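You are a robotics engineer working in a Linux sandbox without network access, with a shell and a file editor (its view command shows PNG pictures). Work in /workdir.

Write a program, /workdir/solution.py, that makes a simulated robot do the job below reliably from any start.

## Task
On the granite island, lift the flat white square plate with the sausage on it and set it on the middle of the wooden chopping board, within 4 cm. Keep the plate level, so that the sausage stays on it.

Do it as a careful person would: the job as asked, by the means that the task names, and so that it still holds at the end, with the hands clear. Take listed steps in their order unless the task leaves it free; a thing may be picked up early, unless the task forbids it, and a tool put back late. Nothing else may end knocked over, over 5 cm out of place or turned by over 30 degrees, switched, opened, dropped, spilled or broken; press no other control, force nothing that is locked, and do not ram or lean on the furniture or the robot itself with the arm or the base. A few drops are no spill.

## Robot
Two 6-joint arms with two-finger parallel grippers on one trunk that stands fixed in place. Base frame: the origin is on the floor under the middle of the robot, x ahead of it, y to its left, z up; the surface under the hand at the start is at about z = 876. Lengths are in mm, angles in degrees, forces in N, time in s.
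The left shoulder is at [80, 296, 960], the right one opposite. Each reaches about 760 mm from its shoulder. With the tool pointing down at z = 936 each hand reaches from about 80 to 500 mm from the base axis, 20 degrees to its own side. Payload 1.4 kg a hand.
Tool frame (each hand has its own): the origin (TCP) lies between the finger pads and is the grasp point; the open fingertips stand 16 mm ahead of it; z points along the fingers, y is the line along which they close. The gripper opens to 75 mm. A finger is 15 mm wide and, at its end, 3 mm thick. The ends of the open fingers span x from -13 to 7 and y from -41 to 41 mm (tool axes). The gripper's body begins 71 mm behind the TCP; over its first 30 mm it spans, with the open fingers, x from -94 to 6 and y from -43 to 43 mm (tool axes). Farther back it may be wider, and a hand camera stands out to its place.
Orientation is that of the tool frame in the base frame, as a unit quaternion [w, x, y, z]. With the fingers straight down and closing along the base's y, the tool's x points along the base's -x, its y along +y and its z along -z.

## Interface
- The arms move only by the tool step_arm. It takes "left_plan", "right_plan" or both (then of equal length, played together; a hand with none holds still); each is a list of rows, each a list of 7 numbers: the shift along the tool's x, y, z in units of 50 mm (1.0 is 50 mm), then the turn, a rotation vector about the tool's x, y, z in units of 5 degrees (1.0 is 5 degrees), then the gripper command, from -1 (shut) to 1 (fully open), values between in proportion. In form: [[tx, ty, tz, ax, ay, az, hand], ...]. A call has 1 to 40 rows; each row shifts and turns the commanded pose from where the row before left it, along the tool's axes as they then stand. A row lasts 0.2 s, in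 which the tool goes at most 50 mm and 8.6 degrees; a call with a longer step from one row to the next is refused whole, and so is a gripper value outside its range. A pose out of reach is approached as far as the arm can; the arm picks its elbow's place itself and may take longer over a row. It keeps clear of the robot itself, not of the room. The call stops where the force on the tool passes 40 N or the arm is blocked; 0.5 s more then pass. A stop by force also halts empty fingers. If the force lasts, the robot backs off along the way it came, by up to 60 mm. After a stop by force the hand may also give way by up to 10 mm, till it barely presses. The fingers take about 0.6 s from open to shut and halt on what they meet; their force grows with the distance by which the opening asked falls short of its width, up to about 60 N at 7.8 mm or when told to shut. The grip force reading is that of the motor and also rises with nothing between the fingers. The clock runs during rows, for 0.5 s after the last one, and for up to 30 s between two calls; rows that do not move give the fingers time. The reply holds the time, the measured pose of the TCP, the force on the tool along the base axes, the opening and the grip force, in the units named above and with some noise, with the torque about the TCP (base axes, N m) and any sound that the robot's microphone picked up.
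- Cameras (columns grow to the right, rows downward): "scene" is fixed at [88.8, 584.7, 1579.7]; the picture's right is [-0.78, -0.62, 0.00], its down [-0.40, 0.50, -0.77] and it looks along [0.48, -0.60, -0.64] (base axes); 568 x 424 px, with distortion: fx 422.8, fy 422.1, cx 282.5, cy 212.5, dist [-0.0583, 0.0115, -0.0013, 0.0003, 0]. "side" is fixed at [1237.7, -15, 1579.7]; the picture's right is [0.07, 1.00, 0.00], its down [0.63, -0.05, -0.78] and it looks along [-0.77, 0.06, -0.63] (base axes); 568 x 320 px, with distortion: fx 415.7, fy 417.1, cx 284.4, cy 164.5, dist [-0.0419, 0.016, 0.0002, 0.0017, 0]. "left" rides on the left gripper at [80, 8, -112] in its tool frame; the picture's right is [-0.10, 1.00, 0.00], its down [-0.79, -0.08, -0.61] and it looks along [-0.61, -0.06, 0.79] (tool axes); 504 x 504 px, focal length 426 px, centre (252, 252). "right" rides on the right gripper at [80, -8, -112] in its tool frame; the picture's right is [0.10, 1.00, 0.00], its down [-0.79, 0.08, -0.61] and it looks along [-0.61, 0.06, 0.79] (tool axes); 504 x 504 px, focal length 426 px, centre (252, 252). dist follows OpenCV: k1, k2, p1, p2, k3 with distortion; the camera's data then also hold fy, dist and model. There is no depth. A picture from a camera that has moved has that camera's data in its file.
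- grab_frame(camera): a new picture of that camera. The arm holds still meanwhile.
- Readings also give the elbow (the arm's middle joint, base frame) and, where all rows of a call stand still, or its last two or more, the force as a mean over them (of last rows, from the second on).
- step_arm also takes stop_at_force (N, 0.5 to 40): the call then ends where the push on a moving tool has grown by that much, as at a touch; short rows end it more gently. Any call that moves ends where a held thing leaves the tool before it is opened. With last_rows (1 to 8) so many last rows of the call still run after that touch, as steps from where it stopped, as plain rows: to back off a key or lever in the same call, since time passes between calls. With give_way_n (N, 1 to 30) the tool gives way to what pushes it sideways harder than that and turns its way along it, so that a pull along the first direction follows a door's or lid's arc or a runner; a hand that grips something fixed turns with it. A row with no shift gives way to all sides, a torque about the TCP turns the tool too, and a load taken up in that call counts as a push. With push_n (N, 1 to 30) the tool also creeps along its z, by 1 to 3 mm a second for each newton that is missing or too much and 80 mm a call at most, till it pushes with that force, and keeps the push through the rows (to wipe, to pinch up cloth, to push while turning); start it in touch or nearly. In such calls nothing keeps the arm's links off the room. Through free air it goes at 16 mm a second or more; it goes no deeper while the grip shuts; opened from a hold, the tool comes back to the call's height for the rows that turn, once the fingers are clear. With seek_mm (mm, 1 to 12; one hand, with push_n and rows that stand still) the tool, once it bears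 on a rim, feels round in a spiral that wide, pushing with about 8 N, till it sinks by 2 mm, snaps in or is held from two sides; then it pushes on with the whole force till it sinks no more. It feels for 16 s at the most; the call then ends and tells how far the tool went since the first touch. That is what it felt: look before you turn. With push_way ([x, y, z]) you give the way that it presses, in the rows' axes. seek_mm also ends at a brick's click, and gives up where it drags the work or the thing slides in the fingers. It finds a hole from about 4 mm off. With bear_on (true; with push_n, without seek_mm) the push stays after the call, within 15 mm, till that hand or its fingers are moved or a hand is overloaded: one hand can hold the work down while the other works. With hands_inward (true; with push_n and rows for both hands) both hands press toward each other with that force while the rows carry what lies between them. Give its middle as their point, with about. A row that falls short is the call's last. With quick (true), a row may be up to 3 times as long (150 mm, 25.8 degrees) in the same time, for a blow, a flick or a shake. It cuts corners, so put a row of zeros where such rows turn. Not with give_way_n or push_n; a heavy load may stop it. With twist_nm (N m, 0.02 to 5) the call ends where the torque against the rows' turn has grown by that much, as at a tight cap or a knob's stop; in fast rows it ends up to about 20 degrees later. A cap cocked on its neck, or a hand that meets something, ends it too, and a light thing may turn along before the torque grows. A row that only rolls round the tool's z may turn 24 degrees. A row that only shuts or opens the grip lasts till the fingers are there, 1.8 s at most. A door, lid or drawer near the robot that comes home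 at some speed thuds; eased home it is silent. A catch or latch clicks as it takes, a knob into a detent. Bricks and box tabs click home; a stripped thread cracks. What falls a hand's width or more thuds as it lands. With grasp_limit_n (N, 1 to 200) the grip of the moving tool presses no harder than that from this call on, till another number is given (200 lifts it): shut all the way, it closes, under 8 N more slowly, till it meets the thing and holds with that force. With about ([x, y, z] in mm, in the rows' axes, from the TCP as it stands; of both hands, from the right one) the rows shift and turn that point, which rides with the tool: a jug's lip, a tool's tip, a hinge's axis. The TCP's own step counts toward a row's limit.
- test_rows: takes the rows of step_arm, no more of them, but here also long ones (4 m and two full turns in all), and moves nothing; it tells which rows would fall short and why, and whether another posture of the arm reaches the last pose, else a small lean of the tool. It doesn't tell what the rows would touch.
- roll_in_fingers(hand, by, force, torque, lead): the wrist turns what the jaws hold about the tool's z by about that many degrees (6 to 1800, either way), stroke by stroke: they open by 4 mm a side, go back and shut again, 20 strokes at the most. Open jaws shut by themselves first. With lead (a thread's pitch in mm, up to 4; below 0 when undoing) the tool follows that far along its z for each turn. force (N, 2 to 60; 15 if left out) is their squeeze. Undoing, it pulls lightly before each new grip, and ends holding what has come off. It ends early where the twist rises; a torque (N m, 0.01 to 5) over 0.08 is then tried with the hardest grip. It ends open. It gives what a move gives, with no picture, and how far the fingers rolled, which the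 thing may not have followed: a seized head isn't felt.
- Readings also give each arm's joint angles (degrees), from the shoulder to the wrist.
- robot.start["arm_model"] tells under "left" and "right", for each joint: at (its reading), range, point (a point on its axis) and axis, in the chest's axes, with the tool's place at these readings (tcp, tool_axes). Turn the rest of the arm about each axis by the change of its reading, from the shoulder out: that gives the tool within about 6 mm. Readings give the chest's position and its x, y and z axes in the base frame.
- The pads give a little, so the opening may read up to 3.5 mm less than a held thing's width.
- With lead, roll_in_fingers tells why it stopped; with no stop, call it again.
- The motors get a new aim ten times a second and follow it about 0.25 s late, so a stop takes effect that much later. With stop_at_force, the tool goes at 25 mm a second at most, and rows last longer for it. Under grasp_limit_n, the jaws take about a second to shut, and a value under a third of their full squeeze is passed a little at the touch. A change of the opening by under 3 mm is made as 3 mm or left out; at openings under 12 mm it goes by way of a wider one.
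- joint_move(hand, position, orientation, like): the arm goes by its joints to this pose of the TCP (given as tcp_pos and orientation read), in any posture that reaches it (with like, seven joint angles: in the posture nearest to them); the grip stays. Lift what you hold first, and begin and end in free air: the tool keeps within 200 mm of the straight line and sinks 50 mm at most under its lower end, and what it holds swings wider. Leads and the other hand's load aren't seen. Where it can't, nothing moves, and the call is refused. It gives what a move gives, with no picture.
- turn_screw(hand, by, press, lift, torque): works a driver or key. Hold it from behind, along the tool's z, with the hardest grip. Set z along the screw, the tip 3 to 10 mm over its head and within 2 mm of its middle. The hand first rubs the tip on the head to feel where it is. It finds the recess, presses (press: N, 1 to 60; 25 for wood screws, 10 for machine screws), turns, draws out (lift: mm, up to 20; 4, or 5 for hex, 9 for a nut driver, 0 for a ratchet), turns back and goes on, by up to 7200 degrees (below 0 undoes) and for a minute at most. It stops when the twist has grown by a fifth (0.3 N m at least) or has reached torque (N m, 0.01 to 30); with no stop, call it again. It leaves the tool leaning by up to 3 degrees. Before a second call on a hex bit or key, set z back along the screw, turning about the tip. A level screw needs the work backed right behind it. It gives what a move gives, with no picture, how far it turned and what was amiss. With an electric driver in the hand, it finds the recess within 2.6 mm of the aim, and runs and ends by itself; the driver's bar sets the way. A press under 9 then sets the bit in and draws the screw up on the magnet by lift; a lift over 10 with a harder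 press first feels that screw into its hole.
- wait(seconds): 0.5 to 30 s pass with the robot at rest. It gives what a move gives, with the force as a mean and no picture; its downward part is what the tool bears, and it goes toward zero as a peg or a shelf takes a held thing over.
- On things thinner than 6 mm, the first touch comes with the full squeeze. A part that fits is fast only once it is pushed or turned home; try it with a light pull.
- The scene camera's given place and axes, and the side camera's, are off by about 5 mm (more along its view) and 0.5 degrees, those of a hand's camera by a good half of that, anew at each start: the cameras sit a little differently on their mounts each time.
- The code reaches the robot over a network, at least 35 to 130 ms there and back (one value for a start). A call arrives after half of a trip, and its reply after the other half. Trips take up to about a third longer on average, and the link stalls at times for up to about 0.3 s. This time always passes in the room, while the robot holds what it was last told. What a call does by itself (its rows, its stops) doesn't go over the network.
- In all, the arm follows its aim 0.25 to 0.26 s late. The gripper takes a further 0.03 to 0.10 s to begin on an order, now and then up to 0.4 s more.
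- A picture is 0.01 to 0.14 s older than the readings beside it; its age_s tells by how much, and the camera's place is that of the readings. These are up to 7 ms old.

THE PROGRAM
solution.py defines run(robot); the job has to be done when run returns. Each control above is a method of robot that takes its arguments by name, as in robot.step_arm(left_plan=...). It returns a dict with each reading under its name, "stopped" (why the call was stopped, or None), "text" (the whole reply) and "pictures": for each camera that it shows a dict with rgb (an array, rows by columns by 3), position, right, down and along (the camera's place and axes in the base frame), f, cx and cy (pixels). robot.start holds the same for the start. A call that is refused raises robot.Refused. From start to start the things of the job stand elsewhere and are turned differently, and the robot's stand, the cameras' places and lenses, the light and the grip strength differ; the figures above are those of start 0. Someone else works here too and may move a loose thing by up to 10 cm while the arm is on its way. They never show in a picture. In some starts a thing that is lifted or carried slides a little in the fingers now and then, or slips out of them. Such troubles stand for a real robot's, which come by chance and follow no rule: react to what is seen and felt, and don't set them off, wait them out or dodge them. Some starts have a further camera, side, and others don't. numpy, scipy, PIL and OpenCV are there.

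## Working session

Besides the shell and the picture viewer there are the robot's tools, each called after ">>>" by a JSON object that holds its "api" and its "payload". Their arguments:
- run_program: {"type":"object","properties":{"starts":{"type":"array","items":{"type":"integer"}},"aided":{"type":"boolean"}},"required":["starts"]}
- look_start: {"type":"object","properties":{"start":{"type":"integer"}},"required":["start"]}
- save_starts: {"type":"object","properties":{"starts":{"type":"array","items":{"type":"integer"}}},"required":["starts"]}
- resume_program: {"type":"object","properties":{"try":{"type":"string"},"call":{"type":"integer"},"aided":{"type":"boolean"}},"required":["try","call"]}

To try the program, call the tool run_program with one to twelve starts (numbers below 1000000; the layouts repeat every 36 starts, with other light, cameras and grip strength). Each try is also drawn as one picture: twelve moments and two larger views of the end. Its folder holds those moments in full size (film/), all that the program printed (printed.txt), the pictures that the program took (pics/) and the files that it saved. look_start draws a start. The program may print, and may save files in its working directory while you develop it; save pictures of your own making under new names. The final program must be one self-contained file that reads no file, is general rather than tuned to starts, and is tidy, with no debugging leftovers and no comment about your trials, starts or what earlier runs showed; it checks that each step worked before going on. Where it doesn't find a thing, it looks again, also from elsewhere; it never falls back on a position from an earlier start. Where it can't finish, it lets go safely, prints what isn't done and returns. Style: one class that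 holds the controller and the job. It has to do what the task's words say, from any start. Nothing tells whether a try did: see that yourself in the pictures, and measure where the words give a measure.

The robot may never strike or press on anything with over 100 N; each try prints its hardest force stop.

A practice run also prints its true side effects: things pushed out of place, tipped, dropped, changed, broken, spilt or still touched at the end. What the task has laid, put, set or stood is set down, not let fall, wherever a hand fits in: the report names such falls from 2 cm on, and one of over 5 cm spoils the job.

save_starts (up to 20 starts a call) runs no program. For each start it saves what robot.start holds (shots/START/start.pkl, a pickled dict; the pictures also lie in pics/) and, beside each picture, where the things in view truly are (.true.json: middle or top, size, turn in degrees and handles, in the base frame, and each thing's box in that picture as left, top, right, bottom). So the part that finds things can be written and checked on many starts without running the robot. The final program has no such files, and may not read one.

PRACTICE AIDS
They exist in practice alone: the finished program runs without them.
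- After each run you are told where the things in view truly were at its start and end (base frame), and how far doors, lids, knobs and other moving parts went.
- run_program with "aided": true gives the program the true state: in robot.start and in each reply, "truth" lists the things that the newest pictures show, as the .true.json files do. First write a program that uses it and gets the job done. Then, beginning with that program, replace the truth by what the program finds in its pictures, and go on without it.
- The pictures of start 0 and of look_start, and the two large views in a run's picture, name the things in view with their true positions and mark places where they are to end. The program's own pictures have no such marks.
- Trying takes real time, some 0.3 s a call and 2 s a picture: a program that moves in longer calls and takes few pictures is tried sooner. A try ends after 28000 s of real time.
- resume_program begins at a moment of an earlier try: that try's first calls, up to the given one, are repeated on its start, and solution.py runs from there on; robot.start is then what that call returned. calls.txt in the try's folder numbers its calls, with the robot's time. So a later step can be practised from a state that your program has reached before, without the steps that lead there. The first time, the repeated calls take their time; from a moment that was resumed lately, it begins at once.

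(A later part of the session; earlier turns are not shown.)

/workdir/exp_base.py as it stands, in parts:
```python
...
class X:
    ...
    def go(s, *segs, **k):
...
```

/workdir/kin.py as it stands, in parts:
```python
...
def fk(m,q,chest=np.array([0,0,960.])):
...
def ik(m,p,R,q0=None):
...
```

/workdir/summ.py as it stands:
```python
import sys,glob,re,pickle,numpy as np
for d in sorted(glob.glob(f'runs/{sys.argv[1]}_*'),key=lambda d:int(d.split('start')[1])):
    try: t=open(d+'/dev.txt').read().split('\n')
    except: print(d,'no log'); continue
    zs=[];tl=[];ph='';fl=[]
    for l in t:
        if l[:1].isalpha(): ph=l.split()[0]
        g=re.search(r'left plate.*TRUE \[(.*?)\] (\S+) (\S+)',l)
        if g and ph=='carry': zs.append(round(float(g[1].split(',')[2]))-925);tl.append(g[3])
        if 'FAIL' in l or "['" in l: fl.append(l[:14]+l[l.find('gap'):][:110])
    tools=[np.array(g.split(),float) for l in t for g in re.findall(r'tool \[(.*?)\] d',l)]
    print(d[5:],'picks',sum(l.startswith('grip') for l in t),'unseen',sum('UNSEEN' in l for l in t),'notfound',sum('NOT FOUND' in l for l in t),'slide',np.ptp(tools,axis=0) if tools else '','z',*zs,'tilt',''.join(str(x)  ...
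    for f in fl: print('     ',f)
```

>>> {"api": "run_program", "payload": {"starts": [40,48,49,50,51,52,53,54], "aided": true}}

```text
start 40: the program ran to its end; ended at 112 s after 83 calls; force stops 0; side effects: none; picture: runs/020_start40/film.png
truly, at the start (base frame, mm): square plate middle [628.0, -137.0, 925.0], turned 90.0 degrees; board top [836.0, 243.0, 936.0], turned 82.0 degrees; onion middle [553.0, -324.0, 947.0], turned 109.0 degrees; spice dish middle [317.0, 410.0, 930.0], turned 90.0 degrees; bay leaf middle [342.0, 437.0, 935.0], turned 48.0 degrees; bay leaf middle [306.0, 445.0, 936.0], turned 108.0 degrees; onion middle [617.0, -380.0, 952.0], turned 89.0 degrees; smoked sausage middle [626.0, -138.0, 934.0]; tomato middle [707.0, -298.0, 948.0]; utensil crock middle [440.0, 520.0, 994.0], turned 90.0 degrees; square bowl middle [625.0, -531.0, 945.0], turned 84.0 degrees; vegetable cupboard drawer middle [695.0, -117.0, 758.0], slid to 0.0 (shut 0.0, open 370.0); tomato middle [775.0, -410.0, 947.0]
truly, at the end (base frame, mm): square plate middle [842.0, 238.0, 947.0], turned 92.0 degrees; board top [836.0, 243.0, 936.0], turned 82.0 degrees; spice dish middle [317.0, 410.0, 930.0], turned 90.0 degrees; bay leaf middle [342.0, 437.0, 935.0], turned 48.0 degrees; bay leaf middle [306.0, 445.0, 936.0], turned 108.0 degrees; onion middle [553.0, -324.0, 947.0], turned 109.0 degrees; utensil crock middle [440.0, 520.0, 994.0], turned 90.0 degrees; onion middle [617.0, -380.0, 952.0], turned 89.0 degrees; square bowl middle [625.0, -531.0, 945.0], turned 84.0 degrees
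truly, parts that move: vegetable cupboard drawer slides from 0 (shut) to 370 (open) mm: 0 at the start, 0 to 0 on the way, 0 at the end
Done: the plate stands 8 mm from the board's middle.

start 48: the program ran to its end; ended at 52 s after 55 calls; force stops 0; side effects: none; picture: runs/020_start48/film.png
truly, at the start (base frame, mm): square plate middle [528.0, 13.0, 925.0], turned 90.0 degrees; board top [610.0, 332.0, 936.0], turned 96.0 degrees; onion middle [453.0, -174.0, 947.0], turned 109.0 degrees; onion middle [517.0, -230.0, 952.0], turned 89.0 degrees; square bowl middle [525.0, -381.0, 945.0], turned 84.0 degrees; spice dish middle [217.0, 560.0, 930.0], turned 90.0 degrees; bay leaf middle [242.0, 587.0, 935.0], turned 48.0 degrees; wooden board middle [610.0, 332.0, 925.0], turned 96.0 degrees; bay leaf middle [206.0, 595.0, 936.0], turned 108.0 degrees; tomato middle [607.0, -148.0, 948.0]; smoked sausage middle [526.0, 12.0, 934.0]; tomato middle [675.0, -260.0, 947.0]; utensil crock middle [340.0, 670.0, 994.0], turned 90.0 degrees; ladle middle [540.0, -605.0, 958.0], turned -178.0 degrees; vegetable cupboard drawer middle [595.0, 33.0, 758.0], slid to 0.0 (shut 0.0, open 370.0)
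truly, at the end (base frame, mm): square plate middle [607.0, 332.0, 947.0], turned 100.0 degrees; board top [610.0, 332.0, 936.0], turned 96.0 degrees; square bowl middle [525.0, -381.0, 945.0], turned 84.0 degrees; ladle middle [540.0, -605.0, 958.0], turned -178.0 degrees; onion middle [453.0, -174.0, 947.0], turned 109.0 degrees; smoked sausage middle [605.0, 331.0, 956.0]; onion middle [517.0, -230.0, 952.0], turned 89.0 degrees; wooden board middle [610.0, 332.0, 925.0], turned 96.0 degrees; olive oil bottle middle [270.0, -750.0, 1058.0], turned 100.0 degrees; spice dish middle [217.0, 560.0, 930.0], turned 90.0 degrees; lid middle [270.0, -750.0, 1195.0], turned 100.0 degrees; bay leaf middle [242.0, 587.0, 935.0], turned 48.0 degrees; vegetable cupboard drawer middle [595.0, 33.0, 758.0], slid to 0.0 (shut 0.0, open 370.0); bay leaf middle [206.0, 595.0, 936.0], turned 108.0 degrees; tomato middle [607.0, -148.0, 948.0]
truly, parts that move: vegetable cupboard drawer slides from 0 (shut) to 370 (open) mm: 0 at the start, 0 to 0 on the way, 0 at the end
Done: the plate stands 2 mm from the board's middle.

start 49: the program ran to its end; ended at 62 s after 65 calls; force stops 0; side effects: none; picture: runs/020_start49/film.png
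truly, at the start (base frame, mm): square plate middle [528.0, -37.0, 925.0], turned 90.0 degrees; board top [666.0, 285.0, 936.0], turned -6.0 degrees; onion middle [453.0, -224.0, 947.0], turned 109.0 degrees; onion middle [517.0, -280.0, 952.0], turned 89.0 degrees; spice dish middle [217.0, 510.0, 930.0], turned 90.0 degrees; bay leaf middle [242.0, 537.0, 935.0], turned 48.0 degrees; square bowl middle [525.0, -431.0, 945.0], turned 84.0 degrees; smoked sausage middle [526.0, -38.0, 934.0]; bay leaf middle [206.0, 545.0, 936.0], turned 108.0 degrees; tomato middle [607.0, -198.0, 948.0]; wooden board middle [666.0, 285.0, 925.0], turned -6.0 degrees; utensil crock middle [340.0, 620.0, 994.0], turned 90.0 degrees; tomato middle [675.0, -310.0, 947.0]; vegetable cupboard drawer middle [595.0, -17.0, 758.0], slid to 0.0 (shut 0.0, open 370.0); ladle middle [540.0, -655.0, 958.0], turned -178.0 degrees
truly, at the end (base frame, mm): square plate middle [663.0, 285.0, 947.0], turned 92.0 degrees; board top [666.0, 285.0, 936.0], turned -6.0 degrees; onion middle [453.0, -224.0, 947.0], turned 109.0 degrees; smoked sausage middle [661.0, 284.0, 956.0]; square bowl middle [525.0, -431.0, 945.0], turned 84.0 degrees; wooden board middle [666.0, 285.0, 925.0], turned -6.0 degrees; onion middle [517.0, -280.0, 952.0], turned 89.0 degrees; ladle middle [540.0, -655.0, 958.0], turned -178.0 degrees; bay leaf middle [242.0, 537.0, 935.0], turned 48.0 degrees; spice dish middle [217.0, 510.0, 930.0], turned 90.0 degrees; utensil crock middle [340.0, 620.0, 994.0], turned 90.0 degrees; bay leaf middle [206.0, 545.0, 936.0], turned 108.0 degrees; tomato middle [607.0, -198.0, 948.0]; tomato middle [675.0, -310.0, 947.0]
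truly, parts that move: vegetable cupboard drawer slides from 0 (shut) to 370 (open) mm: 0 at the start, 0 to 0 on the way, 0 at the end
Done: the plate stands 2 mm from the board's middle.

start 50: the program ran to its end; ended at 51 s after 53 calls; force stops 0; side effects: none; picture: runs/020_start50/film.png
truly, at the start (base frame, mm): square plate middle [528.0, -37.0, 925.0], turned 90.0 degrees; board top [544.0, 321.0, 936.0], turned 155.0 degrees; spice dish middle [217.0, 510.0, 930.0], turned 90.0 degrees; bay leaf middle [242.0, 537.0, 935.0], turned 48.0 degrees; bay leaf middle [206.0, 545.0, 936.0], turned 108.0 degrees; onion middle [453.0, -224.0, 947.0], turned 109.0 degrees; utensil crock middle [340.0, 620.0, 994.0], turned 90.0 degrees; onion middle [517.0, -280.0, 952.0], turned 89.0 degrees; square bowl middle [525.0, -431.0, 945.0], turned 84.0 degrees; smoked sausage middle [526.0, -38.0, 934.0]; tomato middle [607.0, -198.0, 948.0]; wooden board middle [544.0, 321.0, 925.0], turned 155.0 degrees; tomato middle [675.0, -310.0, 947.0]; vegetable cupboard drawer middle [595.0, -17.0, 758.0], slid to 0.0 (shut 0.0, open 370.0); ladle middle [540.0, -655.0, 958.0], turned -178.0 degrees
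truly, at the end (base frame, mm): square plate middle [541.0, 325.0, 947.0], turned 102.0 degrees; board top [544.0, 321.0, 936.0], turned 156.0 degrees; smoked sausage middle [539.0, 323.0, 956.0]; onion middle [453.0, -224.0, 947.0], turned 109.0 degrees; square bowl middle [525.0, -431.0, 945.0], turned 84.0 degrees; wooden board middle [544.0, 321.0, 925.0], turned 156.0 degrees; onion middle [517.0, -280.0, 952.0], turned 89.0 degrees; ladle middle [540.0, -655.0, 958.0], turned -178.0 degrees; spice dish middle [217.0, 510.0, 930.0], turned 90.0 degrees; bay leaf middle [242.0, 537.0, 935.0], turned 48.0 degrees; bay leaf middle [206.0, 545.0, 936.0], turned 108.0 degrees; olive oil bottle middle [270.0, -800.0, 1058.0], turned 100.0 degrees; tomato middle [607.0, -198.0, 948.0]; utensil crock middle [340.0, 620.0, 994.0], turned 90.0 degrees; tomato middle [675.0, -310.0, 947.0]; vegetable cupboard drawer middle [595.0, -17.0, 758.0], slid to 0.0 (shut 0.0, open 370.0)
truly, parts that move: vegetable cupboard drawer slides from 0 (shut) to 370 (open) mm: 0 at the start, 0 to 0 on the way, 0 at the end
Done: the plate stands 3 mm from the board's middle.

start 51: the program ran to its end; ended at 50 s after 54 calls; force stops 0; side effects: none; picture: runs/020_start51/film.png
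truly, at the start (base frame, mm): square plate middle [528.0, -37.0, 925.0], turned 90.0 degrees; board top [591.0, 319.0, 936.0], turned -93.0 degrees; onion middle [453.0, -224.0, 947.0], turned 109.0 degrees; onion middle [517.0, -280.0, 952.0], turned 89.0 degrees; spice dish middle [217.0, 510.0, 930.0], turned 90.0 degrees; square bowl middle [525.0, -431.0, 945.0], turned 84.0 degrees; bay leaf middle [242.0, 537.0, 935.0], turned 48.0 degrees; wooden board middle [591.0, 319.0, 925.0], turned -93.0 degrees; smoked sausage middle [526.0, -38.0, 934.0]; bay leaf middle [206.0, 545.0, 936.0], turned 108.0 degrees; tomato middle [607.0, -198.0, 948.0]; utensil crock middle [340.0, 620.0, 994.0], turned 90.0 degrees; tomato middle [675.0, -310.0, 947.0]; vegetable cupboard drawer middle [595.0, -17.0, 758.0], slid to 0.0 (shut 0.0, open 370.0)
truly, at the end (base frame, mm): square plate middle [592.0, 315.0, 947.0], turned 102.0 degrees; board top [591.0, 319.0, 936.0], turned -93.0 degrees; onion middle [453.0, -224.0, 947.0], turned 109.0 degrees; square bowl middle [525.0, -431.0, 945.0], turned 84.0 degrees; onion middle [517.0, -280.0, 952.0], turned 89.0 degrees; smoked sausage middle [590.0, 314.0, 956.0]; wooden board middle [591.0, 319.0, 925.0], turned -93.0 degrees; ladle middle [540.0, -655.0, 958.0], turned -178.0 degrees; spice dish middle [217.0, 510.0, 930.0], turned 90.0 degrees; bay leaf middle [242.0, 537.0, 935.0], turned 48.0 degrees; bay leaf middle [206.0, 545.0, 936.0], turned 108.0 degrees; olive oil bottle middle [270.0, -800.0, 1058.0], turned 100.0 degrees; tomato middle [607.0, -198.0, 948.0]; utensil crock middle [340.0, 620.0, 994.0], turned 90.0 degrees; tomato middle [675.0, -310.0, 947.0]; vegetable cupboard drawer middle [595.0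, -17.0, 758.0], slid to 0.0 (shut 0.0, open 370.0)
truly, parts that move: vegetable cupboard drawer slides from 0 (shut) to 370 (open) mm: 0 at the start, 0 to 0 on the way, 0 at the end
Done: the plate stands 3 mm from the board's middle.

start 52: the program ran to its end; ended at 60 s after 58 calls; force stops 0; side effects: none; picture: runs/020_start52/film.png
truly, at the start (base frame, mm): square plate middle [528.0, -37.0, 925.0], turned 90.0 degrees; board top [746.0, 304.0, 936.0], turned 19.0 degrees; onion middle [453.0, -224.0, 947.0], turned 109.0 degrees; onion middle [517.0, -280.0, 952.0], turned 89.0 degrees; spice dish middle [217.0, 510.0, 930.0], turned 90.0 degrees; square bowl middle [525.0, -431.0, 945.0], turned 84.0 degrees; smoked sausage middle [526.0, -38.0, 934.0]; tomato middle [607.0, -198.0, 948.0]; tomato middle [675.0, -310.0, 947.0]; utensil crock middle [340.0, 620.0, 994.0], turned 90.0 degrees; vegetable cupboard drawer middle [595.0, -17.0, 758.0], slid to 0.0 (shut 0.0, open 370.0); ladle middle [540.0, -655.0, 958.0], turned -178.0 degrees
truly, at the end (base frame, mm): square plate middle [757.0, 297.0, 947.0], turned 96.0 degrees; board top [746.0, 304.0, 936.0], turned 19.0 degrees; onion middle [453.0, -224.0, 947.0], turned 109.0 degrees; square bowl middle [525.0, -431.0, 945.0], turned 84.0 degrees; onion middle [517.0, -280.0, 952.0], turned 89.0 degrees; ladle middle [540.0, -655.0, 958.0], turned -178.0 degrees; spice dish middle [217.0, 510.0, 930.0], turned 90.0 degrees; olive oil bottle middle [270.0, -800.0, 1058.0], turned 100.0 degrees; tomato middle [607.0, -198.0, 948.0]; utensil crock middle [340.0, 620.0, 994.0], turned 90.0 degrees; tomato middle [675.0, -310.0, 947.0]; vegetable cupboard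 drawer middle [595.0, -17.0, 758.0], slid to 0.0 (shut 0.0, open 370.0); wooden board middle [746.0, 304.0, 925.0], turned 19.0 degrees; smoked sausage middle [755.0, 296.0, 956.0]
truly, parts that move: vegetable cupboard drawer slides from 0 (shut) to 370 (open) mm: 0 at the start, 0 to 0 on the way, 0 at the end
Done: the plate stands 7 mm from the board's middle.

start 53: the program ran to its end; ended at 65 s after 63 calls; force stops 0; side effects: none; picture: runs/020_start53/film.png
truly, at the start (base frame, mm): square plate middle [528.0, -37.0, 925.0], turned 90.0 degrees; board top [772.0, 366.0, 936.0], turned -24.0 degrees; onion middle [453.0, -224.0, 947.0], turned 109.0 degrees; onion middle [517.0, -280.0, 952.0], turned 89.0 degrees; spice dish middle [217.0, 510.0, 930.0], turned 90.0 degrees; square bowl middle [525.0, -431.0, 945.0], turned 84.0 degrees; bay leaf middle [242.0, 537.0, 935.0], turned 48.0 degrees; smoked sausage middle [526.0, -38.0, 934.0]; bay leaf middle [206.0, 545.0, 936.0], turned 108.0 degrees; tomato middle [607.0, -198.0, 948.0]; tomato middle [675.0, -310.0, 947.0]; utensil crock middle [340.0, 620.0, 994.0], turned 90.0 degrees; vegetable cupboard drawer middle [595.0, -17.0, 758.0], slid to 0.0 (shut 0.0, open 370.0); ladle middle [540.0, -655.0, 958.0], turned -178.0 degrees
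truly, at the end (base frame, mm): square plate middle [771.0, 366.0, 947.0], turned 99.0 degrees; board top [772.0, 366.0, 936.0], turned -24.0 degrees; onion middle [453.0, -224.0, 947.0], turned 109.0 degrees; square bowl middle [525.0, -431.0, 945.0], turned 84.0 degrees; onion middle [517.0, -280.0, 952.0], turned 89.0 degrees; ladle middle [540.0, -655.0, 958.0], turned -178.0 degrees; spice dish middle [217.0, 510.0, 930.0], turned 90.0 degrees; bay leaf middle [242.0, 537.0, 935.0], turned 48.0 degrees; bay leaf middle [206.0, 545.0, 936.0], turned 108.0 degrees; olive oil bottle middle [270.0, -800.0, 1058.0], turned 100.0 degrees; tomato middle [607.0, -198.0, 948.0]; utensil crock middle [340.0, 620.0, 994.0], turned 90.0 degrees; tomato middle [675.0, -310.0, 947.0]; vegetable cupboard drawer middle [595.0, -17.0, 758.0], slid to 0.0 (shut 0.0, open 370.0)
truly, parts that move: vegetable cupboard drawer slides from 0 (shut) to 370 (open) mm: 0 at the start, 0 to 0 on the way, 0 at the end
Done: the plate stands 2 mm from the board's middle.

start 54: the program ran to its end; ended at 56 s after 55 calls; force stops 0; side effects: none; picture: runs/020_start54/film.png
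truly, at the start (base frame, mm): square plate middle [528.0, -87.0, 925.0], turned 90.0 degrees; board top [668.0, 209.0, 936.0], turned 169.0 degrees; bay leaf middle [242.0, 487.0, 935.0], turned 48.0 degrees; bay leaf middle [206.0, 495.0, 936.0], turned 108.0 degrees; spice dish middle [217.0, 460.0, 930.0], turned 90.0 degrees; utensil crock middle [340.0, 570.0, 994.0], turned 90.0 degrees; onion middle [453.0, -274.0, 947.0], turned 109.0 degrees; onion middle [517.0, -330.0, 952.0], turned 89.0 degrees; square bowl middle [525.0, -481.0, 945.0], turned 84.0 degrees; smoked sausage middle [526.0, -88.0, 934.0]; tomato middle [607.0, -248.0, 948.0]; tomato middle [675.0, -360.0, 947.0]; vegetable cupboard drawer middle [595.0, -67.0, 758.0], slid to 0.0 (shut 0.0, open 370.0); wooden spoon middle [440.0, 810.0, 922.0], turned 94.0 degrees; ladle middle [540.0, -705.0, 958.0], turned -178.0 degrees
truly, at the end (base frame, mm): square plate middle [668.0, 210.0, 947.0], turned 92.0 degrees; board top [668.0, 209.0, 936.0], turned 169.0 degrees; onion middle [453.0, -274.0, 947.0], turned 109.0 degrees; onion middle [517.0, -330.0, 952.0], turned 89.0 degrees; square bowl middle [525.0, -481.0, 945.0], turned 84.0 degrees; spice dish middle [217.0, 460.0, 930.0], turned 90.0 degrees; bay leaf middle [242.0, 487.0, 935.0], turned 48.0 degrees; bay leaf middle [206.0, 495.0, 936.0], turned 108.0 degrees; smoked sausage middle [665.0, 209.0, 956.0]; wooden board middle [668.0, 209.0, 925.0], turned 169.0 degrees; utensil crock middle [340.0, 570.0, 994.0], turned 90.0 degrees; ladle middle [540.0, -705.0, 958.0], turned -178.0 degrees; tomato middle [607.0, -248.0, 948.0]; tomato middle [675.0, -360.0, 947.0]
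truly, parts that move: vegetable cupboard drawer slides from 0 (shut) to 370 (open) mm: 0 at the start, 0 to 0 on the way, 0 at the end
Done: the plate stands 2 mm from the board's middle.
```

```bash
cd /workdir && python3 summ.py 020; python3 summ.py 016
```

```text
020_start40 picks 1 unseen 0 notfound 0 slide [7. 4. 2.] z 3 3 4 5 24 13 27 29 36 29 34 47 26 47 24 44 36 54 tilt 223402111222342521
      carry l t58.3 gap 2.9 53.0 FAIL stopped in row 12 (left hand): the arm was blocked; the commanded pose is now the measured o
      carry l t62.0 gap 2.9 53.2 FAIL stopped in row 13 (left hand): the arm was blocked; the commanded pose is now the measured o
      carry l t70.8 gap 2.9 53.0 FAIL stopped in row 13 (left hand): the arm was blocked; the commanded pose is now the measured o
      carry l t74.7 gap 2.9 53.0 FAIL stopped in row 14 (left hand): the arm was blocked; the commanded pose is now the measured o
      carry l t80.0 gap 2.9 53.1 FAIL stopped in row 18 (left hand): the arm was blocked; the commanded pose is now the measured o
      carry l t88.2 gap 2.9 53.3 FAIL stopped in row 13 (left hand): the arm was blocked; the commanded pose is now the measured o
020_start48 picks 1 unseen 0 notfound 0 slide [1. 1. 1.] z 3 5 8 28 34 38 35 33 36 36 tilt 2441201111
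020_start49 picks 1 unseen 0 notfound 6 slide [1. 2. 1.] z 3 5 8 23 30 36 33 33 32 33 31 tilt 24401111222
020_start50 picks 1 unseen 0 notfound 0 slide [2. 2. 1.] z 3 5 8 31 37 46 37 38 34 32 tilt 2441110111
020_start51 picks 1 unseen 0 notfound 0 slide [2. 5. 1.] z 3 6 8 25 30 33 31 29 32 28 tilt 2540111221
020_start52 picks 1 unseen 0 notfound 1 slide [2. 1. 0.] z 3 5 9 25 33 35 31 36 36 35 35 tilt 24411121111
020_start53 picks 1 unseen 0 notfound 0 slide [1. 2. 1.] z 2 5 6 15 30 36 33 35 39 32 39 30 25 tilt 2442011211112
020_start54 picks 1 unseen 0 notfound 0 slide [1. 1. 1.] z 2 5 6 16 32 32 36 34 33 32 32 tilt 24422101111
016_start40 picks 1 unseen 0 notfound 0 slide [2. 2. 3.] z 2 4 4 4 5 23 19 30 29 34 31 31 24 24 24 24 24 24 27 32 23 24 25 24 24 tilt 2333301111111221111211221
      carry l t55.1 gap 2.9 53.2 FAIL stopped in row 13 (left hand): the arm was blocked; the commanded pose is now the measured o
      carry l t74.9 gap 2.9 53.4 FAIL stopped in row 8 (left hand): the arm was blocked; the commanded pose is now the measured on
      carry l t82.9 gap 2.9 52.9 FAIL stopped in row 6 (left hand): the arm was blocked; the commanded pose is now the measured on
016_start45 picks 1 unseen 0 notfound 0 slide [6. 2. 0.] z 2 3 5 5 8 26 27 35 43 34 29 35 tilt 123331111121
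016_start59 picks 1 unseen 0 notfound 0 slide [2. 2. 1.] z 3 2 5 5 18 28 28 35 42 38 34 31 tilt 323431111112
016_start67 picks 1 unseen 0 notfound 0 slide [5. 2. 1.] z 2 4 4 4 12 15 29 40 44 42 36 34 32 tilt 1333311111123
```

```bash
cd /workdir && cat > jerr3.py <<'EOF'
from kin import *
import re,sys
np.set_printoptions(precision=1,suppress=True,linewidth=220)
def jac(m,q):
    p,R,_=fk(m,q);J=[]
    for i in (0,1,3,4,5,6):
        d=q.copy();d[i]+=.01;p2,R2,_=fk(m,d)
        J.append(np.r_[(p2-p)/1000,Rot.from_matrix(R2@R.T).as_rotvec()]/np.radians(.01))
    return np.array(J).T
def table(d):
    L=pickle.load(open(f'runs/{d}/log.pkl','rb'));m=L['arm_model']['left'];out=[]
    for mv in L['moves']:
        if not mv['ok']: break
        if mv['held'] is None or mv['hand']!='left': continue
        s=mv['state'];q=np.array(s['left_joint angles']);p,R,_=fk(m,q)
        pr=np.array(s['left_tcp_pos']);w,x,y,z=s['left_orientation'];Rr=Rot.from_quat([x,y,z,w]).as_matrix()
        e=[]
        for c in (mv['sent'],mv['command']):
            qc,_=ik(m,p+c[0]-pr,c[1]@Rr.T@R,q);e.append(np.delete(qc-q,2))
        J=jac(m,q);r=Rr@mv['held'][0]/1000;F=np.array([0,0,1.])
        tau=J.T@np.r_[F,np.cross(r,F)]
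        W=np.r_[s['left_ft_force'],s['left_moment']]
        out.append(dict(p=pr,lag=np.linalg.norm(mv['sent'][0]-pr),nom=np.linalg.norm(mv['command'][0]-pr),e=e[0],en=e[1],tau=tau,F=W[:3],tr=-J.T@W,J=J,q=q))
    return out
if __name__=='__main__':
  for d in sys.argv[1:]:
    print(d)
    for o in table(d): print(o['p'].round(),round(o['lag']),round(o['nom']),'e',o['e'],'arm',(o['tau']*100).round(),'read',o['tr'],o['F'])
EOF
python3 jerr3.py 020_start40 020_start53
```

```text
020_start40
[ 533. -144.  946.] 6 6 e [-0.4  0.  -0.5  1.5  0.3 -0.1] arm [ -0. -67. -45. -20.  11.  -6.] read [ 0.6 -0.7 -1.1 -0.6 -0.5 -0.1] [-3.1  4.3 -1.4]
[ 533. -145.  947.] 19 19 e [-0.2 -1.9  0.5  0.1  1.  -1. ] arm [  0. -67. -45. -20.  11.  -6.] read [-0.8 -0.9  0.4  0.7  0.9 -0.2] [ 3.6 -5.  -2. ]
[ 530. -143.  950.] 34 34 e [-0.2 -2.4 -0.5 -1.1  1.3 -1.2] arm [ -0. -67. -45. -20.  11.  -6.] read [-2.3 -1.7  1.4  1.6  2.2 -0.1] [  9.7 -14.2  -3. ]
[ 528. -143.  951.] 52 52 e [ 0.3 -2.8 -1.1 -4.   2.8 -1.8] arm [ -0. -67. -45. -20.  12.  -6.] read [ 1.1 -3.7 -3.  -1.3  0.1 -0.5] [-1.6  4.  -6.1]
[ 528. -148.  967.] 46 55 e [ 0.2 -1.9 -1.7 -3.5  2.7 -1.2] arm [  0. -67. -45. -20.  11.  -6.] read [-0.2 -2.8 -1.6 -0.5  0.6 -0.3] [ 1.1 -1.5 -4.3]
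[ 553. -102.  960.] 61 65 e [-0.2 -3.4 -1.  -5.3  2.9 -1.3] arm [ -0. -66. -45. -21.  10.  -6.] read [-1.1 -4.4 -2.2 -0.7  1.2 -0.4] [ 2.2 -4.1 -7. ]
[555. -96. 971.] 56 76 e [-0.3 -2.8 -1.6 -4.3  3.  -1.2] arm [  0. -66. -45. -20.  11.  -5.] read [ 1.  -3.5 -3.4 -1.7 -0.1 -0.5] [-3.9  5.4 -5.9]
[582. -44. 975.] 59 82 e [-0.2 -2.8 -1.8 -4.8  2.5 -1.1] arm [ -0. -66. -46. -22.  10.  -5.] read [-1.4 -3.3 -0.4  0.1  1.7 -0.1] [ 7.9 -7.8 -4.8]
[610.   9. 980.] 59 83 e [-0.2 -2.9 -1.3 -5.3  1.8 -1.3] arm [ -0. -66. -48. -24.   8.  -5.] read [-0.9 -3.3 -1.4 -0.5  1.  -0.3] [ 3.8 -3.7 -5. ]
[637.  62. 976.] 64 89 e [-0.2 -2.8 -1.9 -5.5  1.8 -1.3] arm [  0. -67. -50. -26.   7.  -5.] read [-0.8 -3.1 -1.4 -0.6  0.8 -0.2] [ 3.8 -3.  -4.6]
[666. 114. 980.] 65 91 e [-0.1 -2.7 -1.4 -6.6  1.5 -1.4] arm [ -0. -69. -51. -28.   6.  -5.] read [-0.7 -2.5 -1.1 -0.6  0.6 -0.2] [ 3.5 -2.2 -3.4]
[694. 164. 993.] 54 81 e [-0.3 -1.5 -1.5 -6.4  1.1 -1.3] arm [ -0. -71. -53. -29.   4.  -5.] read [ 0.7 -3.3 -2.9 -1.5 -0.1 -0.3] [-2.3  1.7 -5. ]
020_start53
[441. -28. 928.] 11 11 e [-0.1 -1.5  0.   1.   0.  -0.5] arm [ -0. -51. -37. -14.  16.  -4.] read [-0.2 -1.4 -0.9 -0.1  0.3 -0.2] [-0.2 -0.3 -3.7]
[438. -25. 934.] 27 27 e [ 0.  -2.2 -0.7 -1.   1.4 -1.4] arm [ -0. -51. -37. -14.  16.  -4.] read [-0.9 -2.4  0.1  0.6  1.4 -0.3] [ 4.3 -6.3 -5.9]
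[437. -26. 936.] 42 42 e [ 0.  -2.5 -1.4 -3.8  3.4 -1.1] arm [ -0. -51. -37. -14.  16.  -4.] read [-0.1 -2.7 -1.5 -0.5  0.9 -0.1] [ 1.3 -1.4 -5.4]
[440. -30. 943.] 50 50 e [ 0.  -2.6 -1.7 -4.9  4.6 -1.3] arm [  0. -51. -37. -15.  15.  -4.] read [ 0.2 -3.7 -3.1 -1.2  1.  -0.3] [-0.6  1.4 -7.4]
[443. -31. 954.] 47 49 e [ 0.3 -2.7 -1.5 -4.2  4.5 -1. ] arm [  0. -51. -38. -15.  15.  -4.] read [ 0.4 -4.6 -3.5 -1.3  1.  -0.4] [-0.1  1.1 -9.6]
[471.  15. 958.] 43 43 e [-0.2 -3.1 -0.2 -5.4  2.7 -1.5] arm [  0. -51. -39. -17.  14.  -4.] read [-1.5 -2.8 -0.7 -0.2  1.4 -0.2] [ 2.5 -5.7 -5.4]
[501.  69. 957.] 48 48 e [-0.  -3.3 -0.7 -5.1  2.5 -0.9] arm [  0. -52. -41. -19.  12.  -4.] read [-1.1 -2.6 -0.6 -0.3  1.2 -0.1] [ 3.7 -4.7 -4.9]
[528. 119. 960.] 51 51 e [-0.2 -2.7 -0.9 -6.8  2.2 -1.2] arm [  0. -54. -44. -22.  10.  -4.] read [-0.9 -3.1 -0.6 -0.3  1.3 -0.1] [ 6.4 -4.5 -5.8]
[556. 168. 962.] 52 52 e [-0.3 -2.1 -1.3 -7.   1.6 -1.2] arm [  0. -56. -46. -24.   8.  -4.] read [-0.3 -3.  -1.6 -0.9  0.7 -0.2] [ 3.4 -1.5 -5.6]
[582. 219. 956.] 59 59 e [-0.2 -1.3 -2.5 -7.3  1.4 -1.2] arm [  0. -58. -48. -26.   7.  -4.] read [ 0.6 -2.7 -4.3 -2.2 -0.4 -0.3] [-8.2  2.3 -4.5]
[619. 265. 962.] 52 59 e [-0.2 -1.4 -1.5 -6.9  1.  -1.1] arm [ -0. -62. -50. -28.   5.  -4.] read [-0.1 -1.5 -1.4 -0.9  0.1 -0.1] [-0.9 -0.3 -2. ]
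[650. 313. 954.] 62 66 e [-0.1 -1.5 -2.2 -7.1  0.9 -1.1] arm [ -0. -65. -51. -29.   4.  -4.] read [-0.3 -2.8 -3.2 -1.7  0.  -0.3] [-4.6 -0.7 -4.3]
[678. 359. 952.] 60 75 e [-0.  -1.4 -1.9 -7.4  0.6 -0.9] arm [  0. -69. -52. -29.   4.  -4.] read [-0.3 -3.  -1.5 -0.9  0.4 -0.1] [ 3.7 -0.2 -4.3]
[681. 357. 946.] 57 75 e [-0.1 -1.7 -1.2 -7.3  0.7 -0.8] arm [  0. -69. -52. -30.   3.  -4.] read [-0.3 -2.2 -1.2 -0.8  0.3 -0. ] [ 2.6 -0.1 -3.1]
[679. 359. 944.] 3 3 e [ 0.1 -0.4  0.1  0.1  0.2  0.1] arm [  0. -69. -52. -30.   4.  -4.] read [-0.1 -1.5 -0.7 -0.4  0.2 -0.1] [ 2.2  0.  -2.3]
[679. 359. 943.] 6 6 e [ 0.1  0.5  0.3 -0.6  0.4  0.3] arm [  0. -69. -52. -30.   3.  -4.] read [0.1 1.8 2.1 0.8 0.  0.3] [4.2 0.4 3.6]
```

```bash
cd /workdir && python3 - <<'EOF'
import pickle,numpy as np
from scipy.spatial.transform import Rotation as Rot
L=pickle.load(open('runs/020_start40/log.pkl','rb'))
calls={l.split()[1]:l.split()[0] for l in open('runs/020_start40/calls.txt') if 'step_arm' in l}
for mv in L['moves'][14:26]:
    s=mv['state'];w,x,y,z=s['left_orientation'];R=Rot.from_quat([x,y,z,w]).as_matrix()
    print(calls.get(str(s['time'])),s['time'],s['left_tcp_pos'],(np.array(s['left_tcp_pos'])-mv['sent'][0]).round(1).tolist(),np.degrees(Rot.from_matrix(R@mv['sent'][1].T).as_rotvec()).round(2).tolist(),mv['ok'])
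print(L['arm_model']['left'])
EOF
```

```text
25 25.1 [529.5, -143.0, 950.0] [-4.0, -2.4, -34.0] [1.81, 3.05, -0.76] True
28 27.2 [528.1, -142.6, 951.3] [-4.4, 2.5, -52.0] [4.11, 5.98, -1.43] True
30 29.3 [528.2, -148.4, 967.1] [-4.6, 0.9, -45.4] [4.1, 5.29, -1.84] True
33 32.5 [552.8, -102.5, 959.6] [-8.1, -2.3, -60.9] [5.48, 7.28, -2.3] True
36 35.7 [555.0, -96.2, 970.9] [-8.2, -4.1, -55.7] [4.8, 6.69, -2.6] True
39 39.1 [582.2, -43.7, 974.9] [-8.2, -1.3, -58.4] [4.94, 7.46, -2.05] True
42 42.7 [610.4, 9.0, 980.4] [-8.0, -1.7, -58.2] [4.18, 7.95, -1.5] True
45 46.5 [636.9, 62.4, 976.2] [-9.7, -1.0, -63.4] [3.71, 9.04, -1.45] True
48 50.3 [665.6, 114.1, 980.5] [-9.2, -1.7, -63.8] [2.83, 9.85, -1.17] True
51 54.2 [693.5, 164.5, 993.4] [-9.9, -2.9, -53.0] [1.6, 9.03, -1.01] True
54 58.3 [716.7, 216.7, 970.0] [0.0, 0.0, -23.4] [1.45, 3.12, 0.47] False
55 62.0 [718.9, 216.9, 971.2] [0.0, 0.0, 0.0] [-1.26, -0.26, 0.45] False
{'at': [11.43, 7.49, 0.0, 118.36, 53.64, 89.67, 10.98], 'range': [[-148.0, 173.0], [-88.0, 118.0], [0.0, 0.0], [2.0, 175.0], [-88.0, 88.0], [2.0, 178.0], [-118.0, 118.0]], 'point': [[60.0, 300.0, -40.9], [79.6, 296.0, 0.0], [79.6, 296.0, 0.0], [113.3, 289.2, 261.7], [342.4, 242.9, 166.9], [381.8, 235.0, 93.2], [343.3, 242.5, 57.6]], 'axis': [[0.0, 0.0, -1.0], [0.1981, 0.9802, 0.0], [0.0, 0.0, 0.0], [0.1981, 0.9802, 0.0], [0.1981, 0.9802, 0.0], [0.9801, -0.1981, 0.0088], [-0.0075, 0.0074, 0.9999]], 'slides': [False, False, False, False, False, False, False], 'tcp': [300.3, 241.9, -73.7], 'tool_axes': [[-0.9999, 0.0078, -0.0075], [0.0079, 0.9999, -0.0074], [0.0075, -0.0074, -0.9999]]}
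```

```bash
cd /workdir && cat exp_base.py > solution.py; cat >> solution.py <<'EOF'
def geo(s, m):
    R = np.eye(3); t = np.zeros(3); out = []
    for q, at, p, a in zip(s.st['left_joint angles'], m['at'], m['point'], m['axis']):
        out.append((R @ p + t + [0, 0, 960], R @ a))
        r = Rot.from_rotvec(np.radians(np.array(a) * (q - at))).as_matrix(); t = t + R @ (p - r @ p); R = R @ r
    return out
M = {'at': [11.43, 7.49, 0.0, 118.36, 53.64, 89.67, 10.98], 'point': [[60.0, 300.0, -40.9], [79.6, 296.0, 0.0], [79.6, 296.0, 0.0], [113.3, 289.2, 261.7], [342.4, 242.9, 166.9], [381.8, 235.0, 93.2], [343.3, 242.5, 57.6]], 'axis': [[0.0, 0.0, -1.0], [0.1981, 0.9802, 0.0], [0.0, 0.0, 0.0], [0.1981, 0.9802, 0.0], [0.1981, 0.9802, 0.0], [0.9801, -0.1981, 0.0088], [-0.0075, 0.0074, 0.9999]]}
def run(robot):
    x = X(robot, [-4.6, 0.9, -45.4], [4.1, 5.29, -1.84])
    def joint(i, d):
        p, a = geo(x, M)[i]; w = a * d
        ok = x.go((Rot.from_rotvec(np.radians(w)).apply(x.c - p) + p - x.c, w, 1)); print('   ', i, d, x.st['left_joint angles'][1], x.st['left_joint angles'][3:5]); return ok
    for i, ds in ((1, [-1, -.5, -.5, .4, .4, .4, .4, .4, .4, -1.5, -.5]), (3, [-.5, -.5, .5, .5, .5, .5, .5])):
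        for d in ds:
            if not joint(i, d): return
EOF
```

```text
(no output)
```

>>> {"api": "resume_program", "payload": {"try": "020_start40", "call": 30, "aided": true}}

```text
start 40: the program ran to its end; ended at 44 s after 18 calls; force stops 0; side effects: plate is still touched; picture: runs/021_start40/film.png
truly, at the start (base frame, mm): square plate middle [628.0, -137.0, 925.0], turned 90.0 degrees; board top [836.0, 243.0, 936.0], turned 82.0 degrees; onion middle [553.0, -324.0, 947.0], turned 109.0 degrees; spice dish middle [317.0, 410.0, 930.0], turned 90.0 degrees; bay leaf middle [342.0, 437.0, 935.0], turned 48.0 degrees; bay leaf middle [306.0, 445.0, 936.0], turned 108.0 degrees; onion middle [617.0, -380.0, 952.0], turned 89.0 degrees; smoked sausage middle [626.0, -138.0, 934.0]; tomato middle [707.0, -298.0, 948.0]; utensil crock middle [440.0, 520.0, 994.0], turned 90.0 degrees; square bowl middle [625.0, -531.0, 945.0], turned 84.0 degrees; vegetable cupboard drawer middle [695.0, -117.0, 758.0], slid to 0.0 (shut 0.0, open 370.0); tomato middle [775.0, -410.0, 947.0]
truly, at the end (base frame, mm): square plate middle [628.0, -139.0, 941.0], turned 88.0 degrees; board top [836.0, 243.0, 936.0], turned 82.0 degrees; smoked sausage middle [631.0, -139.0, 950.0]; onion middle [553.0, -324.0, 947.0], turned 109.0 degrees; tomato middle [708.0, -299.0, 948.0]; vegetable cupboard drawer middle [695.0, -117.0, 758.0], slid to 0.0 (shut 0.0, open 370.0); onion middle [617.0, -380.0, 952.0], turned 89.0 degrees; tomato middle [775.0, -410.0, 947.0]; square bowl middle [625.0, -531.0, 945.0], turned 84.0 degrees; small potato middle [955.0, -254.0, 935.0], turned 89.0 degrees
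truly, parts that move: vegetable cupboard drawer slides from 0 (shut) to 370 (open) mm: 0 at the start, 0 to 0 on the way, 0 at the end
[ 527. -147.  965.] [ -6.   2. -58.] [ 5.8  6.5 -1.7] [-4.2  7.5 -7.1] (945.0, 2) 
    1 -1 56.8 [52.8, 12.0]
[ 527. -148.  966.] [ -5.   0. -63.] [ 6.2  6.6 -2.1] [-2.8  3.9 -5.7] (946.0, 1) 
    1 -0.5 56.9 [52.7, 11.7]
[ 527. -148.  968.] [ -5.  -0. -66.] [ 6.2  6.8 -1.9] [ 3.4 -3.5 -6.7] (948.0, 1) 
    1 -0.5 56.6 [52.6, 11.8]
[ 527. -148.  968.] [ -5.   0. -62.] [ 5.6  6.6 -1.9] [ 6.4 -8.4 -5. ] (948.0, 1) 
    1 0.4 56.7 [52.7, 11.6]
[ 527. -147.  967.] [ -5.   1. -58.] [ 5.5  6.4 -1.9] [ 3.9 -5.3 -5.3] (948.0, 1) 
    1 0.4 56.6 [52.8, 11.7]
[ 526. -147.  968.] [ -6.   1. -53.] [ 5.4  6.4 -1.9] [ 3.6 -4.3 -4.9] (948.0, 1) 
    1 0.4 56.6 [52.6, 12.3]
[ 527. -148.  968.] [ -6.   1. -49.] [ 5.1  6.1 -2. ] [ 1.9 -2.7 -3.6] (949.0, 1) 
    1 0.4 56.7 [52.5, 12.0]
[ 527. -148.  967.] [ -6.   1. -45.] [ 4.6  5.7 -2. ] [-2.5  5.5 -3.4] (949.0, 1) 
    1 0.4 56.7 [52.8, 11.6]
[ 527. -148.  967.] [ -6.   1. -41.] [ 4.2  5.5 -2. ] [-0.4  1.  -1.1] (949.0, 1) 
    1 0.4 56.7 [52.8, 11.6]
[ 527. -148.  968.] [ -5.   1. -56.] [ 5.3  6.3 -1.9] [ 5.4 -9.6 -3.6] (948.0, 1) 
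    1 -1.5 56.6 [52.7, 11.6]
[ 527. -147.  968.] [ -5.   1. -61.] [ 5.8  6.6 -1.9] [  6.2 -11.3  -5.6] (948.0, 1) 
    1 -0.5 56.6 [52.7, 11.8]
[ 527. -148.  969.] [ -5.   0. -64.] [ 6.   6.7 -2. ] [ 6.  -8.5 -5. ] (949.0, 1) 
    3 -0.5 56.6 [52.6, 11.6]
[ 527. -148.  970.] [ -5.   1. -67.] [ 6.4  7.  -2. ] [ 2.8 -2.6 -6.3] (949.0, 1) 
    3 -0.5 56.5 [52.6, 11.7]
[ 527. -148.  969.] [ -5.   1. -64.] [ 6.2  6.8 -2. ] [ 3.1 -5.6 -6.4] (949.0, 1) 
    3 0.5 56.6 [52.6, 11.9]
[ 527. -148.  968.] [ -5.  -0. -61.] [ 5.7  6.6 -2. ] [ 6.3 -8.4 -4. ] (948.0, 1) 
    3 0.5 56.6 [52.8, 11.5]
[ 526. -147.  966.] [ -5.   1. -60.] [ 5.6  6.7 -1.9] [-4.4  7.3 -6.7] (947.0, 1) 
    3 0.5 56.6 [52.9, 12.0]
[ 525. -146.  963.] [ -6.   0. -59.] [ 5.6  6.5 -2. ] [ 3.8 -5.  -3.9] (943.0, 2) 
    3 0.5 56.6 [53.4, 11.9]
[ 526. -145.  962.] [ -5.   1. -57.] [ 5.3  6.4 -1.9] [  7.1 -10.5  -5.1] (942.0, 2) 
    3 0.5 56.5 [53.7, 11.9]
```

```bash
cd /workdir && cat main.py tail.py > solution.py
```

```text
(no output)
```

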